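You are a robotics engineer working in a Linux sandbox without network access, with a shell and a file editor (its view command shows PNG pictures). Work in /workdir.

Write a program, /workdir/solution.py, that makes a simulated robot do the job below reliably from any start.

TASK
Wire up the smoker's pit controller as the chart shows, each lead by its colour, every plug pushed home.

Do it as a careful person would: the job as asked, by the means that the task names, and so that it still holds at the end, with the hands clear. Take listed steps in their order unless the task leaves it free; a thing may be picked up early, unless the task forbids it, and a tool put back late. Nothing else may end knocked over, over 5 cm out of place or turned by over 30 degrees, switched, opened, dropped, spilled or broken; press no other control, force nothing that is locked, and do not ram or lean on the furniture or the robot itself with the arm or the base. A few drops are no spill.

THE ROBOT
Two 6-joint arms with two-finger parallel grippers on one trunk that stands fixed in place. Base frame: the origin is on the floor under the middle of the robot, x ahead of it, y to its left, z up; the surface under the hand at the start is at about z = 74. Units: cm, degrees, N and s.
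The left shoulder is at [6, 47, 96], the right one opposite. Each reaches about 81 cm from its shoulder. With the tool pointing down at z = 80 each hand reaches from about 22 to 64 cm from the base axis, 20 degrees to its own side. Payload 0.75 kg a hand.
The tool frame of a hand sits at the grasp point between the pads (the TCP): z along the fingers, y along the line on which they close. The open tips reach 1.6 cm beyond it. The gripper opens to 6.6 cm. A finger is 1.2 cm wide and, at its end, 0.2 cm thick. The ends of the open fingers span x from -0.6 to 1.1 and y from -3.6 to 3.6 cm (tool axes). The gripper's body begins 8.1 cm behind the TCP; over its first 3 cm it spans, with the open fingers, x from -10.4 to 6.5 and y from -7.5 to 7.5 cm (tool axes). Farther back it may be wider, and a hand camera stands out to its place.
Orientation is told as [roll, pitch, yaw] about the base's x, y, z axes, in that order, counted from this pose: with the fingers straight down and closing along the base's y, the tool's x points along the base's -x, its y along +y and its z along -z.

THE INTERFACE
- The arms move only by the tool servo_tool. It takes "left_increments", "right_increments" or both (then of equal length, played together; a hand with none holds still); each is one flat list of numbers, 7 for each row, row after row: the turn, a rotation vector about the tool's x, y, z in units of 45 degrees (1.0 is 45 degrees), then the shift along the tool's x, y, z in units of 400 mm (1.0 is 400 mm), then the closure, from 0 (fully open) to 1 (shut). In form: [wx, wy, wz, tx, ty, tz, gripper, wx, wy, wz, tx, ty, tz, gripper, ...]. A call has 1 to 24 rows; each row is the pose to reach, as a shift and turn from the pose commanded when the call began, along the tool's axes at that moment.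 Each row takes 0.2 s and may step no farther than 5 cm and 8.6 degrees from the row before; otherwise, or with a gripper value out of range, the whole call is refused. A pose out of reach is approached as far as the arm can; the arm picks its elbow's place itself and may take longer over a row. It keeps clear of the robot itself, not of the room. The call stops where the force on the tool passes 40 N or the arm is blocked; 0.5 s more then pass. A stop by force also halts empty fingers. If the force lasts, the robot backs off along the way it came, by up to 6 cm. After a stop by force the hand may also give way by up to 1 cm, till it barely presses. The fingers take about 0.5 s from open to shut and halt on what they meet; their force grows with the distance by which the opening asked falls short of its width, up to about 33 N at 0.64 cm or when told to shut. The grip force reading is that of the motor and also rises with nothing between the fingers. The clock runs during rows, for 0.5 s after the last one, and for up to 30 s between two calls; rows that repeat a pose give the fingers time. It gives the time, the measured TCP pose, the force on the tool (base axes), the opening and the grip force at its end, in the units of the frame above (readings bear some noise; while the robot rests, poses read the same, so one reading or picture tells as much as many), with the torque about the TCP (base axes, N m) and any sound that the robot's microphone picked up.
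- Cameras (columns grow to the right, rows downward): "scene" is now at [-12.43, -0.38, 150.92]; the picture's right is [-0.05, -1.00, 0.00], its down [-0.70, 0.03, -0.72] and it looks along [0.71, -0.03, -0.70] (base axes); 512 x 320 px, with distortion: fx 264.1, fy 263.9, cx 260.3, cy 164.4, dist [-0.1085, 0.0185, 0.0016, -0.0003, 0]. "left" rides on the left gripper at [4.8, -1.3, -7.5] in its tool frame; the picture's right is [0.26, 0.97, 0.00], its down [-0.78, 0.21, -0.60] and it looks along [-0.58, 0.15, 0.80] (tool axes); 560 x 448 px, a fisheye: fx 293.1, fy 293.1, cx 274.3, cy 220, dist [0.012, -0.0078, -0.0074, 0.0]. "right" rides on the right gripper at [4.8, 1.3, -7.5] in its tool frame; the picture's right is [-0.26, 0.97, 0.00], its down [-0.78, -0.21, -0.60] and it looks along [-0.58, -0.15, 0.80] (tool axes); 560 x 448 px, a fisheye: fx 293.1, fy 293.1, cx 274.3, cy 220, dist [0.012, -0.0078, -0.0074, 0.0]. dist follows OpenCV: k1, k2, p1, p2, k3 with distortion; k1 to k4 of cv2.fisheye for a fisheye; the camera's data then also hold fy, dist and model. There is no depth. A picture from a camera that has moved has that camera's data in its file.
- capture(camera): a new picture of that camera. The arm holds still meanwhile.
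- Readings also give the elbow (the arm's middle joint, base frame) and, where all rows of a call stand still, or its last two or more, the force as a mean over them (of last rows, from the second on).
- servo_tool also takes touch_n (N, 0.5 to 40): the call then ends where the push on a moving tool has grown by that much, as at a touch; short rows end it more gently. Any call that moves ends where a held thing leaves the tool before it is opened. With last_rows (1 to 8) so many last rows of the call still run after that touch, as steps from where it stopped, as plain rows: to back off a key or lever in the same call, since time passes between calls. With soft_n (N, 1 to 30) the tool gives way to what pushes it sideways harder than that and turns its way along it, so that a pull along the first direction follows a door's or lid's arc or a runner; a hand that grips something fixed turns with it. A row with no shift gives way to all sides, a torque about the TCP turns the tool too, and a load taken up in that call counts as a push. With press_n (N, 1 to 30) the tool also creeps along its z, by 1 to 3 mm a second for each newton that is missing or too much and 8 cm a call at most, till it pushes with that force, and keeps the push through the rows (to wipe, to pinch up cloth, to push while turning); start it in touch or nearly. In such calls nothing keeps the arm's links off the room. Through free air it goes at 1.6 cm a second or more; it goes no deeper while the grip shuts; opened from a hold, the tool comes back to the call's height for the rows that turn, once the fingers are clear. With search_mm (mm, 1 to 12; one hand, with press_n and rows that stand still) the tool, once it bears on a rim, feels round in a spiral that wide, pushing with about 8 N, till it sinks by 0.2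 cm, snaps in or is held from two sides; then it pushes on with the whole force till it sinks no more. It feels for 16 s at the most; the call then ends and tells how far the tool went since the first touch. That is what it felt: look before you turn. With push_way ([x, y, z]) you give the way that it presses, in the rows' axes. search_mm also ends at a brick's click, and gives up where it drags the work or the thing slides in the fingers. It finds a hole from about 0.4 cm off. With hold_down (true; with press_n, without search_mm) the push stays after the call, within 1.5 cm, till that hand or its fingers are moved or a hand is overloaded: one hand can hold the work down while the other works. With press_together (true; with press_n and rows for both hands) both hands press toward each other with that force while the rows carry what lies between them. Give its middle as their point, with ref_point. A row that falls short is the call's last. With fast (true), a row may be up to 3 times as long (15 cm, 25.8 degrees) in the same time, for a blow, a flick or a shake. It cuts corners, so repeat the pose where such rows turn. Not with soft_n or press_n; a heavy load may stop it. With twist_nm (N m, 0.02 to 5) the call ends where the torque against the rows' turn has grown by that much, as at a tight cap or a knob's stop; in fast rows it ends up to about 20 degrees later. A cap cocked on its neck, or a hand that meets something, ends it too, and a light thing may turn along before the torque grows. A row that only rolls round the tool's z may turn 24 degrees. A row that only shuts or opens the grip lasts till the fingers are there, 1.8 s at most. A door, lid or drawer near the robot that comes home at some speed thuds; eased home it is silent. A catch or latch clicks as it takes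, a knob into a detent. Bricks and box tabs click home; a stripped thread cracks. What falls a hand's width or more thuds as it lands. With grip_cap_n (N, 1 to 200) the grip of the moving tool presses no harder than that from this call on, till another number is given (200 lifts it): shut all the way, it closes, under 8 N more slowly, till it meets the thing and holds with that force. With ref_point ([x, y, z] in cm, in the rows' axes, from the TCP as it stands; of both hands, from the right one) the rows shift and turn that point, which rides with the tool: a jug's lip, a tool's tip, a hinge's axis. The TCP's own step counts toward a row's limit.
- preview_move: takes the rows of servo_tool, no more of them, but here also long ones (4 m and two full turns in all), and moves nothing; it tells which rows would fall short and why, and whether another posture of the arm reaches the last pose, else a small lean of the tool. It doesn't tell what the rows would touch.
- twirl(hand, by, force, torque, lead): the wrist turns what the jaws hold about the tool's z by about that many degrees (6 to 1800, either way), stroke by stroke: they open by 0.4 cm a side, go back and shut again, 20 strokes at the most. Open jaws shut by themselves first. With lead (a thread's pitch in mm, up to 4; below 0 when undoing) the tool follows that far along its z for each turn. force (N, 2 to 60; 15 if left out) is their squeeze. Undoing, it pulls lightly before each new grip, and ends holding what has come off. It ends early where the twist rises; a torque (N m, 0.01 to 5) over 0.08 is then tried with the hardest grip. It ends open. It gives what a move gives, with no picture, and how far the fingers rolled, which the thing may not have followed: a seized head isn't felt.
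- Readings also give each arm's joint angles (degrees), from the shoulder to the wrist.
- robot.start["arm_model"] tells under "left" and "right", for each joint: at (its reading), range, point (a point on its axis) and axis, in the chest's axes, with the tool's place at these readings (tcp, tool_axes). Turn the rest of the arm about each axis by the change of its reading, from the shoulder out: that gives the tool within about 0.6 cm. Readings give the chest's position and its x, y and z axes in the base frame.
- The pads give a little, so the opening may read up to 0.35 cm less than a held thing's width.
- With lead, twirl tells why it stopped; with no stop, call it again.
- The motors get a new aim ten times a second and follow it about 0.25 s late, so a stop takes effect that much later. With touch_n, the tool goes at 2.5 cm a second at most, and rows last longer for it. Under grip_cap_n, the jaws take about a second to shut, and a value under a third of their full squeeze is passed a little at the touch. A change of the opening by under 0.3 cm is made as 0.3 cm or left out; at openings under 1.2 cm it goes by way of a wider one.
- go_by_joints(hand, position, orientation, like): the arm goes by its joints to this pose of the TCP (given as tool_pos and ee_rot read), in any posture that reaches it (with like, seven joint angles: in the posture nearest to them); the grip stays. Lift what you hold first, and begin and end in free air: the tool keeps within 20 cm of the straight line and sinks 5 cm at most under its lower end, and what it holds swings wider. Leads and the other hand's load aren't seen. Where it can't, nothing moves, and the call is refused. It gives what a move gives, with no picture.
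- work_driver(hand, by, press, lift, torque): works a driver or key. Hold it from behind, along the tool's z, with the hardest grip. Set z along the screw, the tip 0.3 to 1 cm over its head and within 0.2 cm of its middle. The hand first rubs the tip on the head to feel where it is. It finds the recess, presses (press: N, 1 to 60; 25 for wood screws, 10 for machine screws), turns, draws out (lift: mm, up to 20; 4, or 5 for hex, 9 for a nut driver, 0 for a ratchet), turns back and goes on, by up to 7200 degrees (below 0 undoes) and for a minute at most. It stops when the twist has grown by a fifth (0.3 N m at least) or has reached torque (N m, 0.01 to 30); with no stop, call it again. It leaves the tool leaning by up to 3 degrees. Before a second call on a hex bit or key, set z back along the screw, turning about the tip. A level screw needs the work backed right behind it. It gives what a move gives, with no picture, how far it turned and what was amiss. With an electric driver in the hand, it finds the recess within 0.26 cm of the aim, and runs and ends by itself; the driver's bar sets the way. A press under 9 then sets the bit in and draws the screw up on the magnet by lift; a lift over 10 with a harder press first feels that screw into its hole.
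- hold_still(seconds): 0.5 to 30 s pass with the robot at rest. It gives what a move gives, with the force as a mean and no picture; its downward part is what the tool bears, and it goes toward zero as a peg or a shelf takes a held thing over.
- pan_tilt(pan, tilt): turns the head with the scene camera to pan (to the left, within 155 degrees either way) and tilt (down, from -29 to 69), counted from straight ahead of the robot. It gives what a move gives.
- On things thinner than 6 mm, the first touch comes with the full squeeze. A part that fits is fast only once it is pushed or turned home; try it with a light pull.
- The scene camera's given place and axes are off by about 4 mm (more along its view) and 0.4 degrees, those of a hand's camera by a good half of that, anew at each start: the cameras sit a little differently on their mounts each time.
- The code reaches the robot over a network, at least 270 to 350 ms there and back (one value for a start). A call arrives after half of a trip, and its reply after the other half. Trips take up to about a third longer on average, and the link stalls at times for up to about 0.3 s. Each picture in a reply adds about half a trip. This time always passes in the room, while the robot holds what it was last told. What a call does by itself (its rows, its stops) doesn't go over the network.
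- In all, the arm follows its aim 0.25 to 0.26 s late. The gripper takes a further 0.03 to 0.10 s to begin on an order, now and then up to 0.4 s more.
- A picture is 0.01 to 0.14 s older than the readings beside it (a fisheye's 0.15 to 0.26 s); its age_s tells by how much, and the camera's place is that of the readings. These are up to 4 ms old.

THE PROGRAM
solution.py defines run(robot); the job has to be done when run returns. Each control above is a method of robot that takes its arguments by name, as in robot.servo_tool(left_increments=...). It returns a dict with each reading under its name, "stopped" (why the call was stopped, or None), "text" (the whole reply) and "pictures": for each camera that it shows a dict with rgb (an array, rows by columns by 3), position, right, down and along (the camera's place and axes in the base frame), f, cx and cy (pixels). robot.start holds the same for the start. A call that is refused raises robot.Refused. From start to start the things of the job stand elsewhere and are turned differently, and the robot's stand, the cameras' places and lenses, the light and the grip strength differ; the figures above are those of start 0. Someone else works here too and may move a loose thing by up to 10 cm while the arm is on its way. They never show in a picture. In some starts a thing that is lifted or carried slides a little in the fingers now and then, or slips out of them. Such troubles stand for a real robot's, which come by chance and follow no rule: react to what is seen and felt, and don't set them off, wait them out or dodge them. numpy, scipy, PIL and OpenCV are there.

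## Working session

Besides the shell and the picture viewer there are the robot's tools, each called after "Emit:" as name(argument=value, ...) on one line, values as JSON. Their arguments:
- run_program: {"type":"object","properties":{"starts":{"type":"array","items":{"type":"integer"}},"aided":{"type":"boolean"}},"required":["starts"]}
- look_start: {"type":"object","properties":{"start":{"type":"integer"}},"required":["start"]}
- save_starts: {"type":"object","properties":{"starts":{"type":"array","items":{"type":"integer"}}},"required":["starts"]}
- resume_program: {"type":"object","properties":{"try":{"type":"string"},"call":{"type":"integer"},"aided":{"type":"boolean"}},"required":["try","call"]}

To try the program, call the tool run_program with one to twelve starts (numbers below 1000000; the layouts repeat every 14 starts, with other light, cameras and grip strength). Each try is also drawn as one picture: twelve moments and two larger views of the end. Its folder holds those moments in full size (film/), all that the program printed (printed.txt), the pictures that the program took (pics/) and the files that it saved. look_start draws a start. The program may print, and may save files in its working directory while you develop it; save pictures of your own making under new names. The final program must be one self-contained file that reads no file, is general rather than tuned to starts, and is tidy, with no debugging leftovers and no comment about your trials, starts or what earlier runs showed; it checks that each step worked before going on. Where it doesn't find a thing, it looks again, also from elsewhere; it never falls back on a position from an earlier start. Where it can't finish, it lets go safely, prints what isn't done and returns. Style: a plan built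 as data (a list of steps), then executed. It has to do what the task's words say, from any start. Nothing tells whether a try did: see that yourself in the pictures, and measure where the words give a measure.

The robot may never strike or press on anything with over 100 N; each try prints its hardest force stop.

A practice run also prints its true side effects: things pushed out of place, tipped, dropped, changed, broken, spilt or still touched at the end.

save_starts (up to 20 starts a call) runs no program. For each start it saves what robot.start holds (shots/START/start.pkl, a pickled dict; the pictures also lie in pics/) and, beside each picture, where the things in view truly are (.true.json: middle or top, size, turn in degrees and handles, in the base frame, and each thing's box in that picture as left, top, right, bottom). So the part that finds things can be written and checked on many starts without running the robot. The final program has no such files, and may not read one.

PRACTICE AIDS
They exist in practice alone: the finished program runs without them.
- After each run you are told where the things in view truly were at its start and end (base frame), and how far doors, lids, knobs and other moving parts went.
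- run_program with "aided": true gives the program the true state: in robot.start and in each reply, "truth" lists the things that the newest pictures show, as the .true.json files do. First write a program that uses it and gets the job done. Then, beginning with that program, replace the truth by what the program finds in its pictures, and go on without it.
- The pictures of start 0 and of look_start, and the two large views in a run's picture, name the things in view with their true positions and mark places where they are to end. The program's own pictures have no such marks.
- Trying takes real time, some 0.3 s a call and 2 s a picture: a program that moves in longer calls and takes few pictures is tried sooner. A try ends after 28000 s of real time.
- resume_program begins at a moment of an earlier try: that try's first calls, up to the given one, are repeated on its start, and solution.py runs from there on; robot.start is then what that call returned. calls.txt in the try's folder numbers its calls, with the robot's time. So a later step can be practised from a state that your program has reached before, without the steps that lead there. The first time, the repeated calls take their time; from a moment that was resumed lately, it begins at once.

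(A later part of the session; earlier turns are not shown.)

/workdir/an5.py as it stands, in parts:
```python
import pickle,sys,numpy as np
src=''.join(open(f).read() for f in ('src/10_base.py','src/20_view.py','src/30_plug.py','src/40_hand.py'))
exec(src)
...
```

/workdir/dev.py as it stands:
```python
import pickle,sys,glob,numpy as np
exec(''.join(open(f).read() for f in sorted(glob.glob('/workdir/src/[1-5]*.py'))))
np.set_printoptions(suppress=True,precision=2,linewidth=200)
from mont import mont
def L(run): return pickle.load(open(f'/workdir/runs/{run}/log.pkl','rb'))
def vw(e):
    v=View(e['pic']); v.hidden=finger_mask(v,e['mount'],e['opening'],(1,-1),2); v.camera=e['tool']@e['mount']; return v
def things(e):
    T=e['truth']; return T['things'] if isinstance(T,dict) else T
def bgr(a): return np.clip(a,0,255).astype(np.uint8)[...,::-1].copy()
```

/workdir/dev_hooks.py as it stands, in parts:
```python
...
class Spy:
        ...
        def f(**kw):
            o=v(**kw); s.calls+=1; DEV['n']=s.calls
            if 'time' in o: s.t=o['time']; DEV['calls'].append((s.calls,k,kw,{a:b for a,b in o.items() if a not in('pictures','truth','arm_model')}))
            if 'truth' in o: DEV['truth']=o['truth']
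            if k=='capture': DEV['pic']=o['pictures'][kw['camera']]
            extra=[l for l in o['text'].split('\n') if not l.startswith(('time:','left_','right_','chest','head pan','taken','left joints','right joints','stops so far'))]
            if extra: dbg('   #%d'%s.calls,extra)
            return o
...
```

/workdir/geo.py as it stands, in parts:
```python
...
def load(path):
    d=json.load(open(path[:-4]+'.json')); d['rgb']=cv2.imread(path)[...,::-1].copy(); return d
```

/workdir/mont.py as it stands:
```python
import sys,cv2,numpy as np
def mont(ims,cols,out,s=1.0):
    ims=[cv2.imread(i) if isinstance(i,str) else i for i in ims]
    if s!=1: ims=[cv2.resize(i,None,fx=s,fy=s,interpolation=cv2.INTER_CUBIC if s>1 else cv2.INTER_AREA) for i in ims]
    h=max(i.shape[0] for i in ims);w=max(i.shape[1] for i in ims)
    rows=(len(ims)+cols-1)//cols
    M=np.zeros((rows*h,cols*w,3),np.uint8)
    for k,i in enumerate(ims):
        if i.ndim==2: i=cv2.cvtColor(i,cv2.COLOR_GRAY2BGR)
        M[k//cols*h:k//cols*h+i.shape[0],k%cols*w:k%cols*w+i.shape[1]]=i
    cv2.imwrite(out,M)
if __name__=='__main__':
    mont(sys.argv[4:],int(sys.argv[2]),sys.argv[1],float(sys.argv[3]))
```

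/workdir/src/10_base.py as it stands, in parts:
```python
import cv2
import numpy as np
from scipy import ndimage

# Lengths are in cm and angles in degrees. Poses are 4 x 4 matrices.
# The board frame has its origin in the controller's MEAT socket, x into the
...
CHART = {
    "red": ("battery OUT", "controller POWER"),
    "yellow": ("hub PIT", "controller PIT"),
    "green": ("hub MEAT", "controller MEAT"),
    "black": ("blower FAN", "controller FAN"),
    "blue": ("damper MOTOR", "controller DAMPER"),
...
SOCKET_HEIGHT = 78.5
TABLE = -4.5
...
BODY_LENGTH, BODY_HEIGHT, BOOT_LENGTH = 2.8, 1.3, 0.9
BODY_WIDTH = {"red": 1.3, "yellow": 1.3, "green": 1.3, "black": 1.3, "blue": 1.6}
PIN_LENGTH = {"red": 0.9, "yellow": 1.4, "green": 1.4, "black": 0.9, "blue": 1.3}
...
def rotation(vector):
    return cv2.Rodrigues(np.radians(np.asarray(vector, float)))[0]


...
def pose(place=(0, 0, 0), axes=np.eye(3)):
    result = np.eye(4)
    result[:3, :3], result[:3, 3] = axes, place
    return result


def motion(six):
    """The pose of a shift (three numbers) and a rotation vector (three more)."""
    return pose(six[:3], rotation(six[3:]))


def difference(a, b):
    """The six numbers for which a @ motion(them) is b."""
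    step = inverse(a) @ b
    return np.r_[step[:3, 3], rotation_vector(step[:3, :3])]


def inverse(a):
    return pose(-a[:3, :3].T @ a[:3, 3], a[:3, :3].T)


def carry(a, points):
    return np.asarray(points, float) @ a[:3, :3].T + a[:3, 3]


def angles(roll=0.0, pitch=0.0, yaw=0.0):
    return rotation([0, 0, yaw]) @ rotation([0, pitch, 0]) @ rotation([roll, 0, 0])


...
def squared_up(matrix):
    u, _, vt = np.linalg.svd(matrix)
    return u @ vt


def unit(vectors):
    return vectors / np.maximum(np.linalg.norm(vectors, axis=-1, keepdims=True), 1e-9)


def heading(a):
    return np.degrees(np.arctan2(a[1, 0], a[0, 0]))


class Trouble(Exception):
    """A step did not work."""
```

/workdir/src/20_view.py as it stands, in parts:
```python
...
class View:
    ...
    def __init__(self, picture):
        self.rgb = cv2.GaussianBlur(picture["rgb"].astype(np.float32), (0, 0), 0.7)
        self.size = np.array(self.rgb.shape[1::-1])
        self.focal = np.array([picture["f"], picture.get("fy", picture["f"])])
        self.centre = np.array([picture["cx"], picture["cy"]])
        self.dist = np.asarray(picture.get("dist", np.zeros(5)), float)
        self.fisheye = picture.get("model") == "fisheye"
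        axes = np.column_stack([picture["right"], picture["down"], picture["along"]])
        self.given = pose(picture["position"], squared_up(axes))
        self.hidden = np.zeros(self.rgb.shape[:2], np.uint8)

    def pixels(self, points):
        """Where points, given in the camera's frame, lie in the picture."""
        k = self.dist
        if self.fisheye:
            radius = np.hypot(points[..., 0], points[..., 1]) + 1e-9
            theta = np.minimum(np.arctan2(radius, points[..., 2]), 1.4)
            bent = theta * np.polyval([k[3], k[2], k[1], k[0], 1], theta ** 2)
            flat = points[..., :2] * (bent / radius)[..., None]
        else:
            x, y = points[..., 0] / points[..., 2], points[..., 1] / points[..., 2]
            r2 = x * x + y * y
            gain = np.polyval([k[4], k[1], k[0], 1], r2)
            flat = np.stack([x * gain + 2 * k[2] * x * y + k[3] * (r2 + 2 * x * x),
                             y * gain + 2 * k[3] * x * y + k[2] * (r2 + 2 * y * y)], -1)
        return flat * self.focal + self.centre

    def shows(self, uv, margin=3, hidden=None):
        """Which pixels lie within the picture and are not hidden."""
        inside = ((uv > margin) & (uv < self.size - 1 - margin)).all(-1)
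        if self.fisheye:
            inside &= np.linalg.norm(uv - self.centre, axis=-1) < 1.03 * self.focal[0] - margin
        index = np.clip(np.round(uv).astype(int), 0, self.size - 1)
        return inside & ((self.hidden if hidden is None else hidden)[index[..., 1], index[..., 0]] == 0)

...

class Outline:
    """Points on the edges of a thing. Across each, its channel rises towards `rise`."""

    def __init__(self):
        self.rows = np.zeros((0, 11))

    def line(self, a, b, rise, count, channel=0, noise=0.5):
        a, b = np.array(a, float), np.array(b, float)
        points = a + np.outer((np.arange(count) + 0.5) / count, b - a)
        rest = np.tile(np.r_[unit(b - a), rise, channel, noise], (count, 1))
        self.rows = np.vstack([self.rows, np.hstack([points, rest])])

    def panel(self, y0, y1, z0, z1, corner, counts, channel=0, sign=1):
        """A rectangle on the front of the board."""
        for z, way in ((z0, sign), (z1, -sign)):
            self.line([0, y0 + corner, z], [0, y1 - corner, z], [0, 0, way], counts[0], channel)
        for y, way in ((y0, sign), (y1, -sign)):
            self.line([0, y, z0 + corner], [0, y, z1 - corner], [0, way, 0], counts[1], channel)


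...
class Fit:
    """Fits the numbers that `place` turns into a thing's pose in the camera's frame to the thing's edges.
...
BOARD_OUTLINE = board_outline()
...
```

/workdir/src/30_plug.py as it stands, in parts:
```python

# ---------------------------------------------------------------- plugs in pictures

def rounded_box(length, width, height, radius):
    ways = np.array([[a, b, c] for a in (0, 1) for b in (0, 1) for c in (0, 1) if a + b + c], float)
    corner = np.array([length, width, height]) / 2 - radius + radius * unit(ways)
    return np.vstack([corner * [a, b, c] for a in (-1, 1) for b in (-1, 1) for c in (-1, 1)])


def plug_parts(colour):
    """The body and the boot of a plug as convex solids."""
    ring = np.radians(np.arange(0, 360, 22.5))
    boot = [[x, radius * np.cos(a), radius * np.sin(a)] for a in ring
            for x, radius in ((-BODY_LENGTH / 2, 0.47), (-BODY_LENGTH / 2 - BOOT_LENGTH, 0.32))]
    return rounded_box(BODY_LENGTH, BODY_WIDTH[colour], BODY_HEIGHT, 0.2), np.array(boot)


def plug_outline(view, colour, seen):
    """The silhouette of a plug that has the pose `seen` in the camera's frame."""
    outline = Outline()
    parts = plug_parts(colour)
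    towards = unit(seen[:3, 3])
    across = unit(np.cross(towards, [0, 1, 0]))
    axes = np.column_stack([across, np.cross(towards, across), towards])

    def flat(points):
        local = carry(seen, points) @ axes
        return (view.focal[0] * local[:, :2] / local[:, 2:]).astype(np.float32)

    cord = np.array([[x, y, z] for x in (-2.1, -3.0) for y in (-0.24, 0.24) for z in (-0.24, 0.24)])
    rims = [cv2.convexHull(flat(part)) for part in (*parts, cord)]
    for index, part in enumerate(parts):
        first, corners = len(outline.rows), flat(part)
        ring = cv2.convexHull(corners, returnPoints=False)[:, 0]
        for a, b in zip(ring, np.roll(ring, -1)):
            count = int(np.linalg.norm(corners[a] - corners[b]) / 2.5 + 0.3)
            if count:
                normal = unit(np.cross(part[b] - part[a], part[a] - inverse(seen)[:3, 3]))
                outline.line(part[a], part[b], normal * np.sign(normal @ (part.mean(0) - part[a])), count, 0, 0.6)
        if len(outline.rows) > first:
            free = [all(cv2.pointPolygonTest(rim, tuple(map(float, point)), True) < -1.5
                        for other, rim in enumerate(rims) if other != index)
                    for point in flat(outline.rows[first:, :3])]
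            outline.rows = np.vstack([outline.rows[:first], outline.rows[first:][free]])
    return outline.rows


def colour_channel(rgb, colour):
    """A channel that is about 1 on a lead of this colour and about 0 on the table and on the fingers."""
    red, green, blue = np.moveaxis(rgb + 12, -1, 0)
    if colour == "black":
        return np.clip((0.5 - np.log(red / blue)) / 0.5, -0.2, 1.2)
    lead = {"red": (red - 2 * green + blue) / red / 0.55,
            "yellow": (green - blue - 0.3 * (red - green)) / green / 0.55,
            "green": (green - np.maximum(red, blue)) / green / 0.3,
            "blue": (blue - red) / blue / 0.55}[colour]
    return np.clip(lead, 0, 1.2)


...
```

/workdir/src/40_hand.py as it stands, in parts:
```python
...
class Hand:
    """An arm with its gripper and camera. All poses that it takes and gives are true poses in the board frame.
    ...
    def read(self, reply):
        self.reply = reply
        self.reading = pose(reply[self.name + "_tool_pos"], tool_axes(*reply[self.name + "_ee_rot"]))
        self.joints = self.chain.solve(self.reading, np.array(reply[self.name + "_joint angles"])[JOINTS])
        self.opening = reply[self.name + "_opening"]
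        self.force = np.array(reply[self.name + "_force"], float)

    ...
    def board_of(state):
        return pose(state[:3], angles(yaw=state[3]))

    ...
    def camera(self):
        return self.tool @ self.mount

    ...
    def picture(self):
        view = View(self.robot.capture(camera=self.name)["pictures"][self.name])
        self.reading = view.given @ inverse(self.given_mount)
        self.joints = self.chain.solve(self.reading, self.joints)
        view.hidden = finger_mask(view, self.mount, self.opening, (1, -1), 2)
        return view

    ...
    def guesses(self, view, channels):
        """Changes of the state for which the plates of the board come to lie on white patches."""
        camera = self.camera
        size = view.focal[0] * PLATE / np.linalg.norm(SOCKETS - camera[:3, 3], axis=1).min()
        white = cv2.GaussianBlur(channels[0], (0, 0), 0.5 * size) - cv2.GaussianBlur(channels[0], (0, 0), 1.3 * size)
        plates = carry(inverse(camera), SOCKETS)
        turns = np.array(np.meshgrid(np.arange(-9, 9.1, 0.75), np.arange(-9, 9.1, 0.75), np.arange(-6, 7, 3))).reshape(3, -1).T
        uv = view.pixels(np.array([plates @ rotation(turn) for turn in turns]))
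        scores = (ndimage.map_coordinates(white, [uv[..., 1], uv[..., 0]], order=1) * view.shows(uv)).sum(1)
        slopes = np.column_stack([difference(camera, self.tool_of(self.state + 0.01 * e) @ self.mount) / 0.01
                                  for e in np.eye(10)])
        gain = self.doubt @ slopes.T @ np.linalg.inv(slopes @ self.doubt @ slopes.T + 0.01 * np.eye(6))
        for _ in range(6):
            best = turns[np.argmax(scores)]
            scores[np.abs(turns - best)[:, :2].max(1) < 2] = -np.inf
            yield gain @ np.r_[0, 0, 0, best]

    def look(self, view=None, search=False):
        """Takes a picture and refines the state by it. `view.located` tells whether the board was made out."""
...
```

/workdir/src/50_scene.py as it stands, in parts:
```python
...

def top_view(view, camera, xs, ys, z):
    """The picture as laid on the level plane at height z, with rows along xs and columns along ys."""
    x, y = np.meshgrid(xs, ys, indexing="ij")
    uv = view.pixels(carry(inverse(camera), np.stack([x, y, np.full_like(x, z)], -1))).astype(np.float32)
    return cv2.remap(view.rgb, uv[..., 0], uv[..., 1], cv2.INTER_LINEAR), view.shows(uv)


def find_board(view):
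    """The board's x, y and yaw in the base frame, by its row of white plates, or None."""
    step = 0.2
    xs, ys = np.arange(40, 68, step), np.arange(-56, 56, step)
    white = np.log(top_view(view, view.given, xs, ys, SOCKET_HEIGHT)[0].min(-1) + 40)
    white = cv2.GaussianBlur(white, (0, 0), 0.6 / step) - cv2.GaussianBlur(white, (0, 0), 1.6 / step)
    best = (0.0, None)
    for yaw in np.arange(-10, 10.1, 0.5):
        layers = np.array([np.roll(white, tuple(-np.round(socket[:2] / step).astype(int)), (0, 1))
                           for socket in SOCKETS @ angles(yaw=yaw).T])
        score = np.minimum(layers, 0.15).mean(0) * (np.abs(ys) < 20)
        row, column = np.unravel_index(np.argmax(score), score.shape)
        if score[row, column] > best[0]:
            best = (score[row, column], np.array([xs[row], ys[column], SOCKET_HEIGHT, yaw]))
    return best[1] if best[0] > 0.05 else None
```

View /workdir/v/a.png

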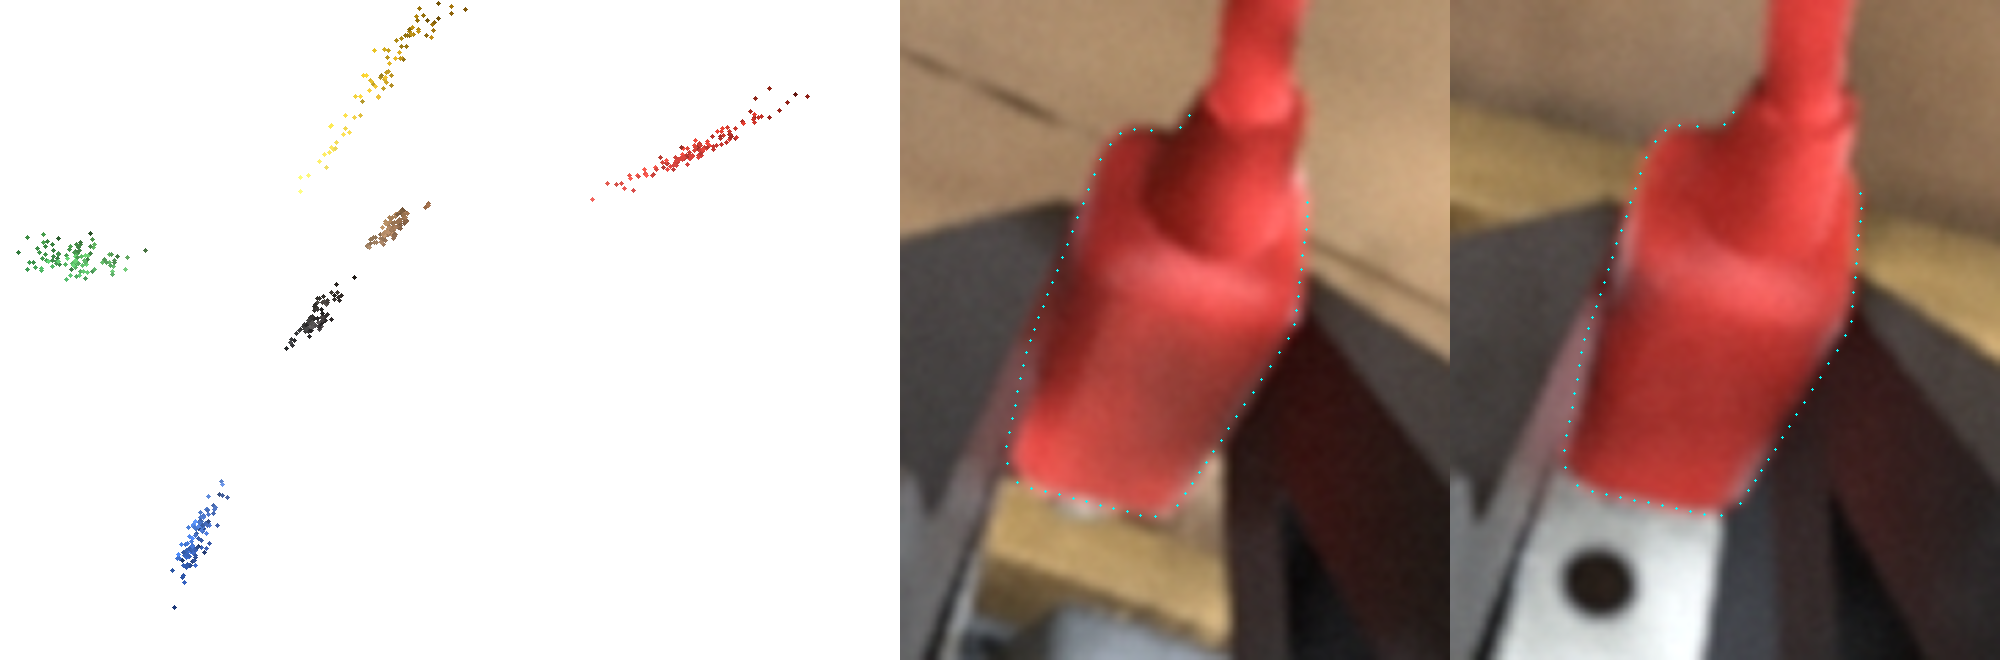

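```bash
cd /workdir; python3 - <<'E'
s=open('src/30_plug.py').read()
a=s.index('def colour_channel')
s=s[:a]+'''def colour_channels(view):
    """For each lead a channel that is about 1 on that lead and about 0 on the table and on the other leads."""
    logs = np.log(view.rgb + 12)
    tint = logs[..., :2] - logs[..., 1:]
    level = view.rgb.max(-1)
    grid = np.arange(-20, -2, 0.5), np.arange(-12, 12, 0.5) + view.camera[1, 3]
    samples, shown = top_view(view, np.dstack([tint, level]), *grid, TABLE)
    wood = np.median(samples[shown], 0) if shown.sum() > 50 else np.r_[WOOD_TINT, 160]
    tint = tint - np.clip(wood[:2], WOOD_TINT - 0.1, WOOD_TINT + 0.1).astype(np.float32)
    channels = {}
    for colour, (lead, low, high) in LEAD_TINTS.items():
        way = lead - WOOD_TINT
        along = tint @ (way / (way @ way)).astype(np.float32)
        aside = np.abs(tint @ unit(np.array([-way[1], way[0]], np.float32)))
        channels[colour] = np.clip((along - low) / (high - low), 0, 1) * np.clip(2.5 - aside / (0.1 + 0.12 * way @ way), 0, 1)
        if colour == "black":
            channels[colour] *= np.clip(4 - 1.8 * along, 0, 1) * np.clip(2.6 - 2.6 * level / max(wood[2], 120), 0, 1)
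    return channels


def fit_plug(view, colour, expected, spread, reaches, hidden=None):
    """Fits a plug near the pose `expected`; `spread` is the doubt about that pose, along and about the plug's axes."""
    seen = inverse(view.camera) @ expected
    fit = Fit(view, 2.2 * view.colours[colour][None], lambda at: plug_outline(view, colour, at),
              lambda six: seen @ motion(six), np.diag(np.square(spread)), reaches, hidden=hidden)
    return expected @ motion(fit.values), fit


def lying(x, y, yaw):
    return pose([x, y, LYING_HEIGHT], angles(yaw=yaw))


def plug_pattern(colour, plug, eye, size):
    """Weights that add up to 1 on a plug's shape, as seen from `eye` and laid on the table, and to -1 around it."""
    shape = np.zeros((size, size), np.uint8)
    for part in plug_parts(colour):
        points = carry(plug, part)
        flat = eye + (points - eye) * (eye[2] - LYING_HEIGHT) / (eye[2] - points[:, 2:])
        cells = 16 * ((flat[:, 1::-1] - plug[1::-1, 3]) / CELL + size // 2)
        cv2.fillConvexPoly(shape, cv2.convexHull(np.round(cells).astype(np.int32)), 1, shift=4)
    around = cv2.dilate(shape, cv2.getStructuringElement(cv2.MORPH_ELLIPSE, (9, 9))) - shape
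    return (shape / shape.sum() - around / around.sum()).astype(np.float32)


def find_plugs(view, colour):
    """The plugs of this colour that lie on the table, as (score, pose), the clearest first."""
    eye = view.camera[:3, 3]
    reach = 4 + 1.3 * (eye[2] - TABLE)
    xs = np.arange(max(eye[0] - reach, -36), min(eye[0] + 1.5 * reach, -0.6), CELL)
    ys = np.arange(max(eye[1] - reach, -64), min(eye[1] + reach, 64), CELL)
    lead, shown = top_view(view, view.colours[colour], xs, ys, LYING_HEIGHT)
    size, slack = 51, 7
    rim = size // 2 + slack
    lead, shown = np.pad(lead * shown, rim), np.pad(shown, rim)
    thick = cv2.GaussianBlur(lead, (0, 0), 0.45 / CELL)
    peaks = np.argwhere((thick > 0.42) & (thick == ndimage.maximum_filter(thick, int(2 / CELL))))
    found = []
    for row, column in sorted(peaks, key=lambda peak: -thick[tuple(peak)])[:8]:
        window = np.s_[row - rim:row + rim + 1, column - rim:column + rim + 1]
        x, y = xs[0] + (row - rim) * CELL, ys[0] + (column - rim) * CELL
        best = (0, None, 0)
        for yaw in range(-180, 180, 12):
            pattern = plug_pattern(colour, lying(x, y, yaw), eye, size)
            scores = cv2.matchTemplate(lead[window], pattern, cv2.TM_CCORR)
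            i, j = np.unravel_index(np.argmax(scores), scores.shape)
            if scores[i, j] > best[0]:
                in_view = (shown[window][i:i + size, j:j + size] * np.abs(pattern)).sum() / 2
                best = (scores[i, j], lying(x + (i - slack) * CELL, y + (j - slack) * CELL, yaw), in_view)
        if best[0] > PLUG_SCORE and best[2] > 0.85:
            found.append(best[:2])
    return distinct(found)


def distinct(found):
    """Keeps the clearest of the finds that lie at the same place."""
    kept = []
    for score, plug in sorted(found, key=lambda find: -find[0]):
        if all(distance(plug, other) > 1.6 for _, other in kept):
            kept.append((score, plug))
    return kept
'''
s=s.replace('''    """The body and the boot of a plug as convex solids."""''','''    """The body, the boot and the first bit of cord of a plug, as convex solids."""''')
s=s.replace('''    return rounded_box(BODY_LENGTH, BODY_WIDTH[colour], BODY_HEIGHT, 0.2), np.array(boot)''','''    cord = [[x, 0.23 * np.cos(a), 0.23 * np.sin(a)] for a in ring for x in (-2.1, -3.2)]
    return rounded_box(BODY_LENGTH, BODY_WIDTH[colour], BODY_HEIGHT, 0.2), np.array(boot), np.array(cord)''')
s=s.replace("def plug_parts","@functools.cache\ndef plug_parts")
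s=s.replace('''    cord = np.array([[x, y, z] for x in (-2.1, -3.0) for y in (-0.24, 0.24) for z in (-0.24, 0.24)])
    rims = [cv2.convexHull(flat(part)) for part in (*parts, cord)]
    for index, part in enumerate(parts):''','''    rims = [cv2.convexHull(flat(part)) for part in parts]
    for index, part in enumerate(parts[:2]):''')
s=s.replace('''# ---------------------------------------------------------------- plugs in pictures
''','''# ---------------------------------------------------------------- plugs in pictures

# Tints are log(red / green) and log(green / blue). A lead's channel rises from 0 to 1 between
# the two shares given of the way from the table's tint to the lead's.
WOOD_TINT = np.array([0.25, 0.28])
LEAD_TINTS = {
    "red": ((1.06, 0.12), 0.15, 0.9),
    "yellow": ((0.2, 1.1), 0.25, 0.8),
    "green": ((-0.64, 0.55), 0.2, 0.9),
    "blue": ((-0.43, -0.53), 0.35, 0.9),
    "black": ((0.04, 0.01), 0.25, 0.85),
}
CELL = 0.15
PLUG_SCORE = 0.3

''')
open('src/30_plug.py','w').write(s)
s=open('src/10_base.py').read()
s=s.replace("import cv2\n","import functools\n\nimport cv2\n",1)
s=s.replace("BODY_WIDTH =","LYING_HEIGHT = TABLE + BODY_HEIGHT / 2\nBODY_WIDTH =")
s=s.replace("class Trouble","""def distance(a, b):
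    return np.linalg.norm(a[:3, 3] - b[:3, 3])


def wrapped(angle):
    return (angle + 180) % 360 - 180


class Trouble""")
open('src/10_base.py','w').write(s)
s=open('src/50_scene.py').read()
a=s.index('def top_view');b=s.index('def find_board')
s=s[:a]+s[b:]
s=s.replace("np.log(top_view(view, view.given, xs, ys, SOCKET_HEIGHT)[0].min(-1) + 40)","np.log(top_view(view, view.rgb.min(-1), xs, ys, SOCKET_HEIGHT)[0] + 40)")
open('src/50_scene.py','w').write(s)
s=open('src/20_view.py').read()
s=s.replace("        self.given = pose(picture[\"position\"], squared_up(axes))\n","        self.camera = self.given = pose(picture[\"position\"], squared_up(axes))\n")
s=s.replace('''    def pixels(self''','''    @functools.cached_property
    def colours(self):
        return colour_channels(self)

    def pixels(self''')
s=s.replace('''class Outline:''','''def top_view(view, image, xs, ys, z):
    """An image of the view as laid on the level plane at height z, with rows along xs and columns along ys."""
    x, y = np.meshgrid(xs, ys, indexing="ij")
    uv = view.pixels(carry(inverse(view.camera), np.stack([x, y, np.full_like(x, z)], -1))).astype(np.float32)
    return cv2.remap(image, uv[..., 0], uv[..., 1], cv2.INTER_LINEAR), view.shows(uv)


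class Outline:''')
open('src/20_view.py','w').write(s)
E
cat > t2.py <<'E'
from dev import *
import time
tp={c:[] for c in CHART};fp={c:[] for c in CHART};miss=[];t0=time.time();n=0
for s in range(14,26):
    l=[e for e in L(f'009_start{s}') if e['tag'] in('survey','look')]
    TT=[t for t in things(L(f'009_start{s}')[0]) if 'plug' in t['name']]
    for k,e in enumerate(l):
        if s==20 and e['hand']=='right':continue
        v=vw(e);B=Hand.board_of(e['state']);n+=1
        for c in CHART:
            T=[inverse(B)@pose(t['centre'],angles(yaw=t['yaw']+90)) for t in TT if t['name']==c+' plug']
            F=find_plugs(v,c)
            for sc,P in F:
                t=min(T,key=lambda t:distance(t,P))
                if np.linalg.norm((t-P)[:2,3])<2.2: tp[c].append((sc,wrapped(heading(P)-heading(t)),s,k))
                else: fp[c].append((round(float(sc),2),s,k,*P[:2,3].round(1).tolist()))
            for t in T:
                uv=v.pixels(carry(inverse(v.camera)@t,[[-3.5,0,0],[2.5,0,0],[0,1.5,0],[0,-1.5,0]]))
                eye=v.camera[:3,3]
                if v.shows(uv).all() and np.abs(t[:2,3]-eye[:2]).max()<1.2*(eye[2]-TABLE) and not any(np.linalg.norm((t-P)[:2,3])<2.2 for _,P in F): miss.append((s,k,c))
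print('time/pic',(time.time()-t0)/n)
for c in CHART:
    a=np.array(tp[c]);print(c,len(a),'score',np.percentile(a[:,0],[0,5,50,100]),'yawerr',np.percentile(abs(a[:,1]),[50,90,100]),'bad',a[abs(a[:,1])>20].tolist(),'FP',sorted(fp[c])[::-1][:5],len(fp[c]))
print('miss',miss)
E
python3 t2.py
```

```text
Traceback (most recent call last):
  File "/workdir/t2.py", line 12, in <module>
    F=find_plugs(v,c)
  File "<string>", line 430, in find_plugs
cv2.error: OpenCV(4.12.0) /io/opencv/modules/imgproc/src/templmatch.cpp:1168: error: (-215:Assertion failed) (depth == CV_8U || depth == CV_32F) && type == _templ.type() && _img.dims() <= 2 in function 'matchTemplate'
```

```bash
cd /workdir; python3 - <<'E'
s=open('src/30_plug.py').read()
a=s.index("    channels = {}");b=s.index("def fit_plug")
s=s[:a]+'''    channels = {}
    for colour, (lead, low, high) in LEAD_TINTS.items():
        way = lead - WOOD_TINT
        along, aside = tint @ way / (way @ way), np.abs(tint @ unit(way[::-1] * [-1, 1]))
        channel = np.clip((along - low) / (high - low), 0, 1) * np.clip(2.5 - aside / (0.1 + 0.12 * way @ way), 0, 1)
        if colour == "black":
            channel *= np.clip(4 - 1.8 * along, 0, 1) * np.clip(2.6 - 2.6 * level / max(wood[2], 120), 0, 1)
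        channels[colour] = channel.astype(np.float32)
    return channels


'''+s[b:]
s=s.replace("WOOD_TINT + 0.1).astype(np.float32)","WOOD_TINT + 0.1)")
open('src/30_plug.py','w').write(s)
E
python3 t2.py
```

```text
time/pic 0.32481544328772505
red 121 score [0.41 0.51 0.69 0.81] yawerr [  3.95   7.84 174.15] bad [[0.6740950345993042, 168.63315913303762, 15.0, 0.0], [0.5595322847366333, 170.85895325873093, 21.0, 1.0], [0.7259576916694641, 174.14609915534697, 23.0, 2.0], [0.46279534697532654, -162.53924855810357, 23.0, 7.0]] FP [(0.39, 25, 1, -9.8, 8.3), (0.38, 24, 4, -8.8, 19.5), (0.34, 19, 3, -16.8, 8.6), (0.33, 18, 3, -25.6, 8.9), (0.3, 23, 8, -20.0, -0.1)] 6
yellow 65 score [0.32 0.36 0.64 0.79] yawerr [  3.98   8.1  176.19] bad [[0.48324912786483765, -137.36684086696238, 15.0, 0.0], [0.35598447918891907, 176.19125432774615, 21.0, 4.0]] FP [(0.44, 24, 3, -17.7, 18.0), (0.42, 18, 3, -12.3, 38.6), (0.42, 16, 3, -25.6, 25.6), (0.41, 21, 3, -11.1, 42.5), (0.4, 16, 1, -15.6, 22.7)] 66
green 96 score [0.38 0.62 0.72 0.84] yawerr [  2.47   8.3  177.96] bad [[0.6081987023353577, -177.95639189188648, 15.0, 6.0], [0.6395261883735657, -172.13785041604345, 19.0, 5.0]] FP [(0.38, 15, 9, -13.6, -22.0), (0.36, 24, 9, -21.9, -21.5), (0.36, 23, 9, -19.7, -25.5), (0.33, 23, 9, -24.0, -27.4), (0.31, 24, 8, -24.3, -20.1)] 6
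black 75 score [0.32 0.49 0.68 0.79] yawerr [  5.48   7.29 175.37] bad [[0.6202964186668396, 173.56185430306073, 22.0, 5.0], [0.5259305238723755, -174.6783976541164, 23.0, 9.0], [0.6271907091140747, 175.3712664517248, 24.0, 6.0]] FP [(0.47, 14, 5, -9.3, -35.1), (0.37, 24, 9, -10.2, 5.7), (0.36, 18, 9, -18.0, -4.0), (0.33, 19, 9, -15.5, -6.0), (0.32, 25, 9, -9.0, 3.8)] 11
blue 97 score [0.4  0.58 0.72 0.82] yawerr [  3.     7.33 178.68] bad [[0.6060252785682678, 178.68231622980443, 18.0, 7.0], [0.6961266994476318, 152.1099822810408, 24.0, 0.0]] FP [(0.36, 14, 3, -11.6, -5.6), (0.34, 17, 3, -12.0, -4.5), (0.32, 18, 8, -11.7, 5.8), (0.31, 25, 1, -8.8, 4.5), (0.31, 15, 3, -10.8, 1.2)] 5
miss [(16, 4, 'yellow'), (24, 3, 'yellow')]
```

```bash
cd /workdir; cat > show.py <<'E'
from dev import *
def chan_img(v):
    C=v.colours;o=np.zeros(v.rgb.shape,np.float32)
    for c,col in dict(red=(255,0,0),yellow=(255,255,0),green=(0,255,0),blue=(0,80,255),black=(255,255,255)).items(): o+=C[c][...,None]*np.array(col,np.float32)
    return bgr(o*(1-.7*(v.hidden>0))[...,None])
def draw(v,im,c,P,col=(255,0,255)):
    uv=v.pixels(carry(inverse(v.camera)@P,[[0,0,0],[3,0,0]])).round().astype(int);cv2.arrowedLine(im,tuple(uv[0]),tuple(uv[1]),col,1,tipLength=.3)
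    return tuple(uv[0])
E
python3 - <<'E'
from show import *
ims=[]
for s,k,c in ((24,3,'yellow'),(16,4,'yellow'),(23,2,'red'),(19,5,'green'),(24,6,'black'),(14,5,'black')):
    e=[e for e in L(f'009_start{s}') if e['tag'] in('survey','look')][k];v=vw(e);im=bgr(e['pic']['rgb'])
    for sc,P in find_plugs(v,c): cv2.putText(im,'%.2f'%sc,draw(v,im,c,P),0,.4,(255,255,255),1)
    ims+=[im[:300],chan_img(v)[:300]]
mont(ims,4,'v/a.png',.9)
E
```

```text
(no output)
```

View /workdir/v/a.png

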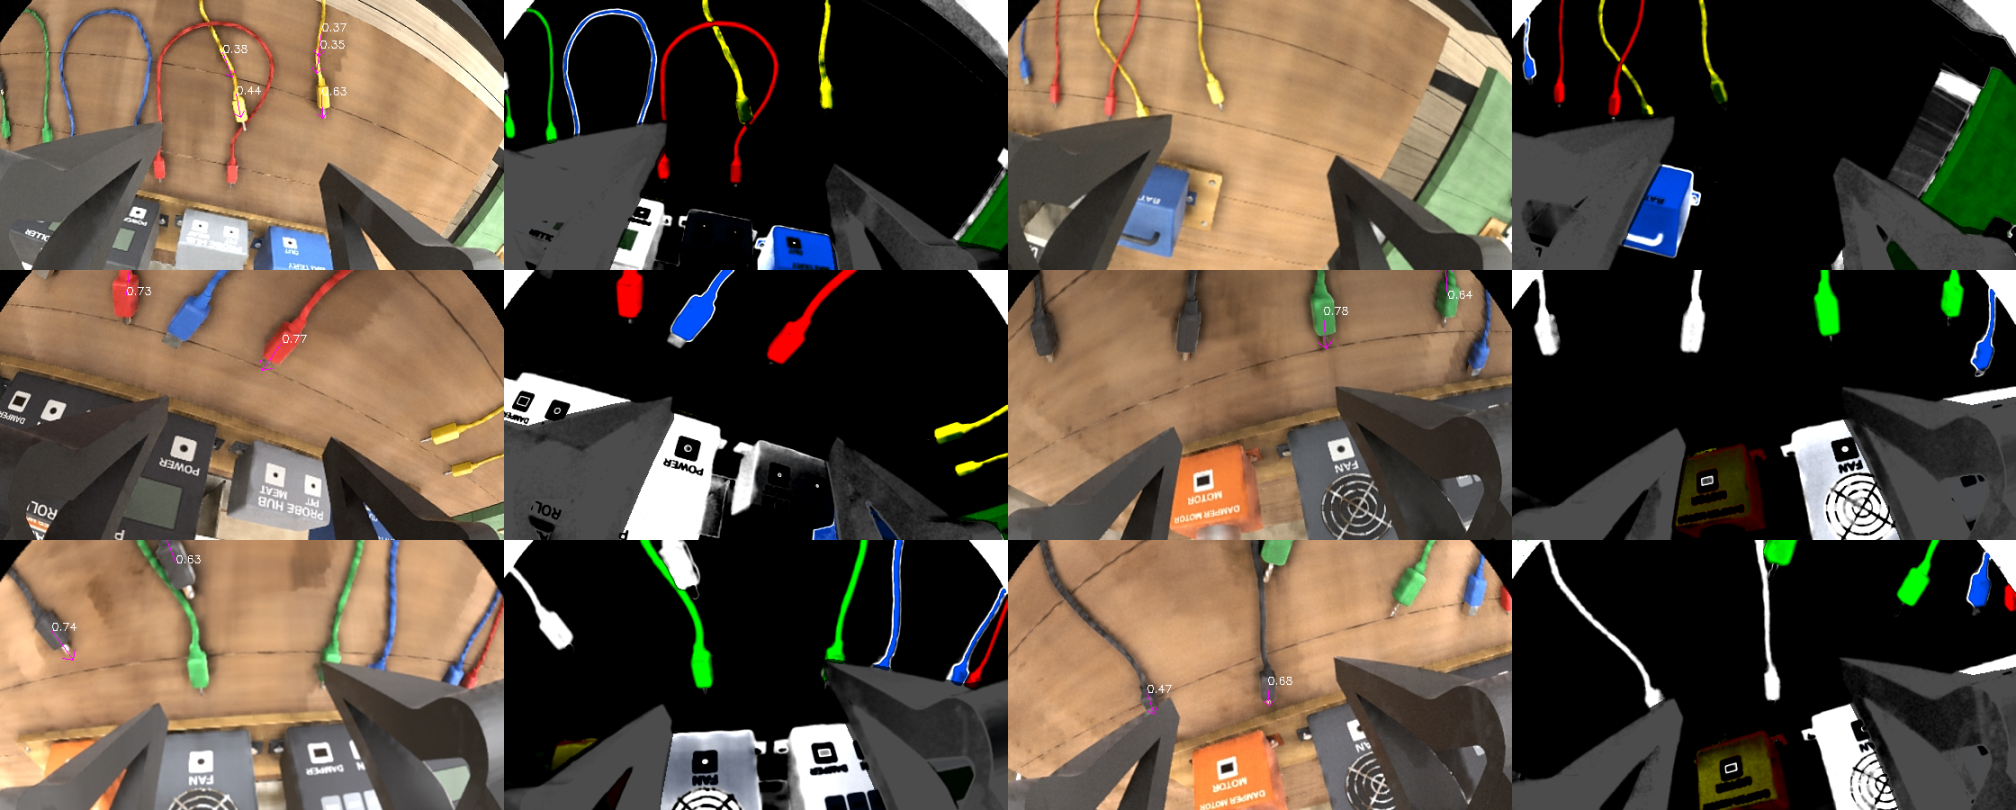

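```bash
cd /workdir; python3 - <<'E'
s=open('src/30_plug.py').read()
s=s.replace('''        channels[colour] = channel.astype''','''        if colour == "yellow":      # It turns pale in strong light.
            channel = np.maximum(channel, np.clip((green - blue - np.abs(red - green) - 35) / 40, 0, 1))
        channels[colour] = channel.astype''')
s=s.replace("    level = view.rgb.max(-1)\n","    level, (red, green, blue) = view.rgb.max(-1), np.moveaxis(view.rgb, -1, 0)\n")
s=s.replace('''                in_view = (shown[window][i:i + size, j:j + size] * np.abs(pattern)).sum() / 2
''','''                either_way = (pattern > 0) | (pattern[::-1, ::-1] > 0)
                in_view = shown[window][i:i + size, j:j + size][either_way].mean()
''').replace("best[2] > 0.85","best[2] > 0.96").replace("PLUG_SCORE = 0.3","PLUG_SCORE = 0.36").replace('"yellow": ((0.2, 1.1), 0.25, 0.8)','"yellow": ((0.2, 1.1), 0.35, 0.95)')
open('src/30_plug.py','w').write(s)
E
python3 t2.py; grep -A12 'mount' runs/009_start20/dbg.txt | tail -11; python3 - <<'E'
from show import *
l=[e for e in L('009_start20') if e['tag'] in('survey','look')]
ims=[]
for e in l[5:8]:
    v=vw(e);im=bgr(e['pic']['rgb'])
    for p in v.pixels(carry(inverse(v.camera),BOARD_OUTLINE[:,:3])): cv2.circle(im,tuple(p.round().astype(int)),1,(0,0,255),-1)
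    ims.append(im)
mont(ims,3,'v/a.png')
E
```

```text
time/pic 0.33139782366545306
red 91 score [0.51 0.58 0.71 0.81] yawerr [ 3.67  7.07 10.83] bad [] FP [] 0
yellow 64 score [0.55 0.63 0.76 0.82] yawerr [  4.01   8.11 117.02] bad [[0.5510796308517456, -117.02448888337126, 23.0, 1.0]] FP [(0.39, 24, 3, -22.1, 15.3), (0.36, 16, 3, -25.8, 25.9)] 2
green 86 score [0.63 0.65 0.73 0.84] yawerr [2.47 8.18 9.87] bad [] FP [(0.36, 24, 9, -21.9, -21.5)] 1
black 61 score [0.53 0.56 0.69 0.79] yawerr [  5.48   7.21 174.68] bad [[0.5259305238723755, -174.6783976541164, 23.0, 9.0]] FP [(0.38, 16, 9, -33.2, -52.3), (0.37, 24, 9, -10.2, 5.7)] 2
blue 79 score [0.56 0.59 0.73 0.82] yawerr [  2.98   6.5  152.11] bad [[0.5642829537391663, 32.662567896217325, 17.0, 5.0], [0.6961266994476318, 152.1099822810408, 24.0, 0.0]] FP [] 0
miss [(16, 9, 'green'), (17, 4, 'blue'), (19, 9, 'green'), (22, 8, 'black')]
  #14 look left n=120/138 plates=92 surprise=2.6  jump [-0.09  0.07 -0.05 -0.38 -0.28 -0.31]
  #16 look left n=22/27 plates=12 surprise=0.3 LOST jump [ 0.03  0.01  0.02  0.04 -0.03 -0.  ]
mount True [-0.47 -0.1   0.15]
  #21 look right n=34/92 plates=22 surprise=6.5 LOST jump [-0.02 -0.01  0.03 -0.03 -0.01 -0.02]
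[54.4 -4.2 78.5 -1.5  0.   0.   0.   0.   0.   0. ]
  #23 look right n=42/103 plates=37 surprise=2.6  jump [-0.19  0.3  -0.61  1.22  1.08  3.21]
[54.29 -4.64 78.43 -0.92  0.01 -0.49 -0.84  0.43  2.81  2.07]
  #25 look right n=23/117 plates=17 surprise=6.5 LOST jump [-0.02 -0.    0.01 -0.05  0.01  0.  ]
[54.29 -4.64 78.43 -0.92  0.01 -0.49 -0.84  0.43  2.81  2.07]
  #27 look right n=29/181 plates=21 surprise=11.3 LOST jump [-0.04  0.01 -0.   -0.05  0.02  0.01]
  #29 look right n=9/51 plates=8 surprise=0.6 LOST jump [-0.02 -0.    0.03 -0.03 -0.02  0.03]
```

View /workdir/v/a.png

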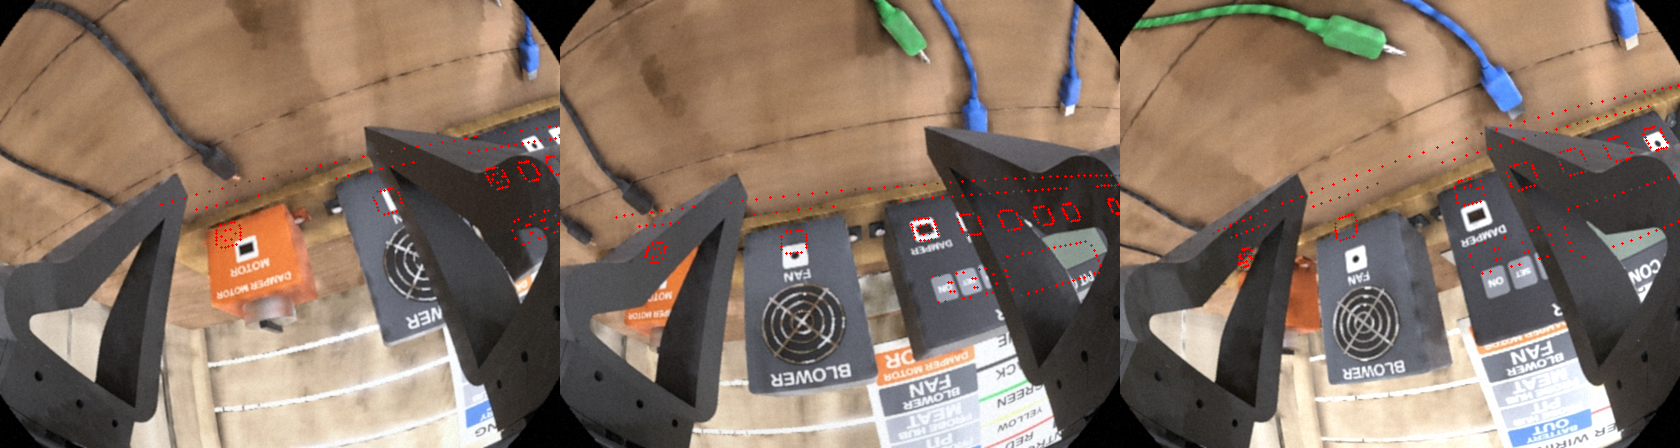

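```bash
cd /workdir; python3 - <<'E'
import pickle
C=pickle.load(open('runs/008_start0/calls.pkl','rb'))
for n,k,kw,o in C:
    if n in (75,):print(list(o.keys()));print({a:b for a,b in o.items() if 'right' not in a and a!='text'})
    if n==108: print(o['text'])
E
python3 - <<'E'
s=open('/workdir/src/40_hand.py').read()
s=s.replace('''        turns = np.array(np.meshgrid(np.arange(-9, 9.1, 0.75), np.arange(-9, 9.1, 0.75), np.arange(-6, 7, 3))).reshape(3, -1).T
        uv = view.pixels(np.array([plates @ rotation(turn) for turn in turns]))
''','''        turns = np.mgrid[-13:13.1:0.65, -13:13.1:0.65, -14:14.1:2].reshape(3, -1).T
        uv = view.pixels(plates @ Rotation.from_rotvec(turns, degrees=True).as_matrix())
''').replace("for _ in range(6):\n            best","for _ in range(8):\n            best").replace("scores[np.abs(turns - best)[:, :2].max(1) < 2] = -np.inf","scores[(np.abs(turns - best) < [2, 2, 5]).all(1)] = -np.inf")
open('/workdir/src/40_hand.py','w').write(s)
s=open('/workdir/src/10_base.py').read()
s=s.replace("from scipy import ndimage\n","from scipy import ndimage\nfrom scipy.spatial.transform import Rotation\n")
open('/workdir/src/10_base.py','w').write(s)
E
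cat > t3.py <<'E'
from show import *
import time
st=pickle.load(open('shots/0/start.pkl','rb'))
class R: start=st
for s in range(14,26):
    l=L(f'009_start{s}');b=l[0]['board'];out=[]
    for name in('left','right'):
        ll=[e for e in l if e['tag'] in('survey','look') and e['hand']==name]
        for e in (ll[2],ll[3]):
            h=Hand(R,name);h.state[:4]=b;h.mount=e['mount'];h.joints=e['joints'];v=vw(e);t=time.time();h.look(v,search=True);f=v.board_fit
            out.append('%d/%d%s %.1fdeg'%(len(f.matched),f.expected,'' if v.located else 'LOST',np.linalg.norm(difference(h.tool,e['tool'])[3:])))
    print(s,out,'%.1fs'%(time.time()-t),h.state[4:])
E
python3 t3.py
```

```text
['stopped', 'text', 'time', 'left_tool_pos', 'left_ee_rot', 'left_force', 'left_mean force', 'left_torque', 'left_opening', 'left_grip_force', 'left_joint angles', 'left_elbow', 'right_tool_pos', 'right_ee_rot', 'right_force', 'right_mean force', 'right_torque', 'right_opening', 'right_grip_force', 'right_joint angles', 'right_elbow', "left joints allow a turn about the tool's z of", 'chest position', 'chest axes', 'head pan, tilt', 'heard', 'stops so far']
{'stopped': None, 'time': 124.8, 'left_tool_pos': [52.08, 35.28, 79.86], 'left_ee_rot': [4.7, -28.3, -5.5], 'left_force': [-24.8, 7.3, 9.1], 'left_mean force': [-24.0, 8.57, 8.37], 'left_torque': [-0.03, -0.12, 0.02], 'left_opening': 1.18, 'left_grip_force': 32.8, 'left_joint angles': [18.8, 27.0, 0.0, 112.0, -37.6, 18.0, 48.1], 'left_elbow': [23.91, 40.9, 120.0], "left joints allow a turn about the tool's z of": [220.0, -130.0], 'chest position': [-0.05, -0.0, 95.99], 'chest axes': [[1.0, 0.0, 0.0005], [0.0, 1.0, -0.0001], [-0.0005, 0.0001, 1.0]], 'head pan, tilt': [0.0, 50.0], 'heard': 'snap', 'stops so far': '1, the hardest at 40 N'}
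time: 173.0
left_tool_pos: [51.92, 26.52, 79.55]
left_ee_rot: [3.7, -29.7, -4.3]
left_force: [-16.4, 8.5, 6.8]
left_mean force: [-14.55, 7.67, 5.03]
left_torque: [-0.15, -0.16, -0.08]
left_opening: 1.18
left_grip_force: 33.2
left_joint angles: [30.3, 31.6, 0.0, 104.3, -41.9, 24.2, 62.6]
left_elbow: [23.98, 36.49, 118.39]
right_tool_pos: [29.85, -46.06, 95.34]
right_ee_rot: [0.8, 1.0, -0.2]
right_force: [0.4, -0.2, 0.7]
right_mean force: [0.01, 0.06, 0.09]
right_torque: [0.0, 0.06, 0.02]
right_opening: 6.6
right_grip_force: 0.1
right_joint angles: [1.6, -18.2, 0.0, 129.8, 0.9, 69.4, 1.4]
right_elbow: [2.3, -47.11, 126.4]
left joints allow a turn about the tool's z of: [240.0, -110.0]
chest position: [-0.01, 0.02, 96.01]
chest axes: [[1.0, 0.0, 0.0002], [0.0, 1.0, 0.0], [-0.0002, 0.0, 1.0]]
head pan, tilt: [0.0, 50.0]
stops so far: 1, the hardest at 40 N
14 ['146/170 0.1deg', '165/178 0.2deg', '113/138 0.1deg', '112/125 0.2deg'] 0.5s [ 0.08 -0.57 -0.43  4.12  0.33  2.61]
15 ['143/164 0.0deg', '106/117 0.9deg', '122/148 0.2deg', '158/180 0.1deg'] 0.5s [ 0.56 -0.26 -0.22  0.53 -1.36  3.34]
16 ['111/150 0.0deg', '82/108 0.5deg', '122/155 0.2deg', '143/177 0.1deg'] 0.5s [-0.31 -0.67  0.1   1.34 -1.28  5.66]
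17 ['112/158 0.2deg', '131/171 0.1deg', '107/144 0.3deg', '129/158 0.2deg'] 0.5s [ 1.    0.03 -0.74  0.07 -1.13  2.76]
18 ['139/163 0.3deg', '153/168 0.2deg', '125/148 0.0deg', '137/156 0.4deg'] 0.5s [-0.13  0.66 -1.27  0.35  2.04  1.35]
19 ['158/180 0.0deg', '174/183 0.2deg', '111/132 0.1deg', '121/133 0.3deg'] 0.3s [ 0.9   0.2  -0.65 -2.4  -1.25  3.34]
20 ['127/157 0.4deg', '121/139 0.3deg', '101/118 6.0deg', '188/205 6.2deg'] 0.5s [-0.73 -0.32 -0.54  5.59 -0.82  2.44]
21 ['120/152 0.3deg', '147/166 0.0deg', '129/157 0.1deg', '123/137 0.1deg'] 0.5s [-0.02 -0.18 -0.28  0.75  0.06  3.5 ]
22 ['123/151 0.1deg', '109/134 0.3deg', '128/148 0.2deg', '161/172 0.3deg'] 0.5s [ 0.76  0.71 -1.09 -1.6  -0.1   2.58]
23 ['142/169 0.2deg', '144/159 0.3deg', '131/156 0.1deg', '134/149 0.3deg'] 0.4s [-1.18  0.07 -0.81  4.33  1.19  5.42]
24 ['151/163 0.3deg', '110/131 0.1deg', '126/147 0.1deg', '162/172 0.2deg'] 0.5s [ 0.58  0.15 -0.37 -0.21 -0.03  2.29]
25 ['146/166 0.3deg', '143/155 0.1deg', '110/135 0.2deg', '137/154 0.2deg'] 0.5s [-0.03  0.38 -0.59  1.61  2.39 -1.91]
```

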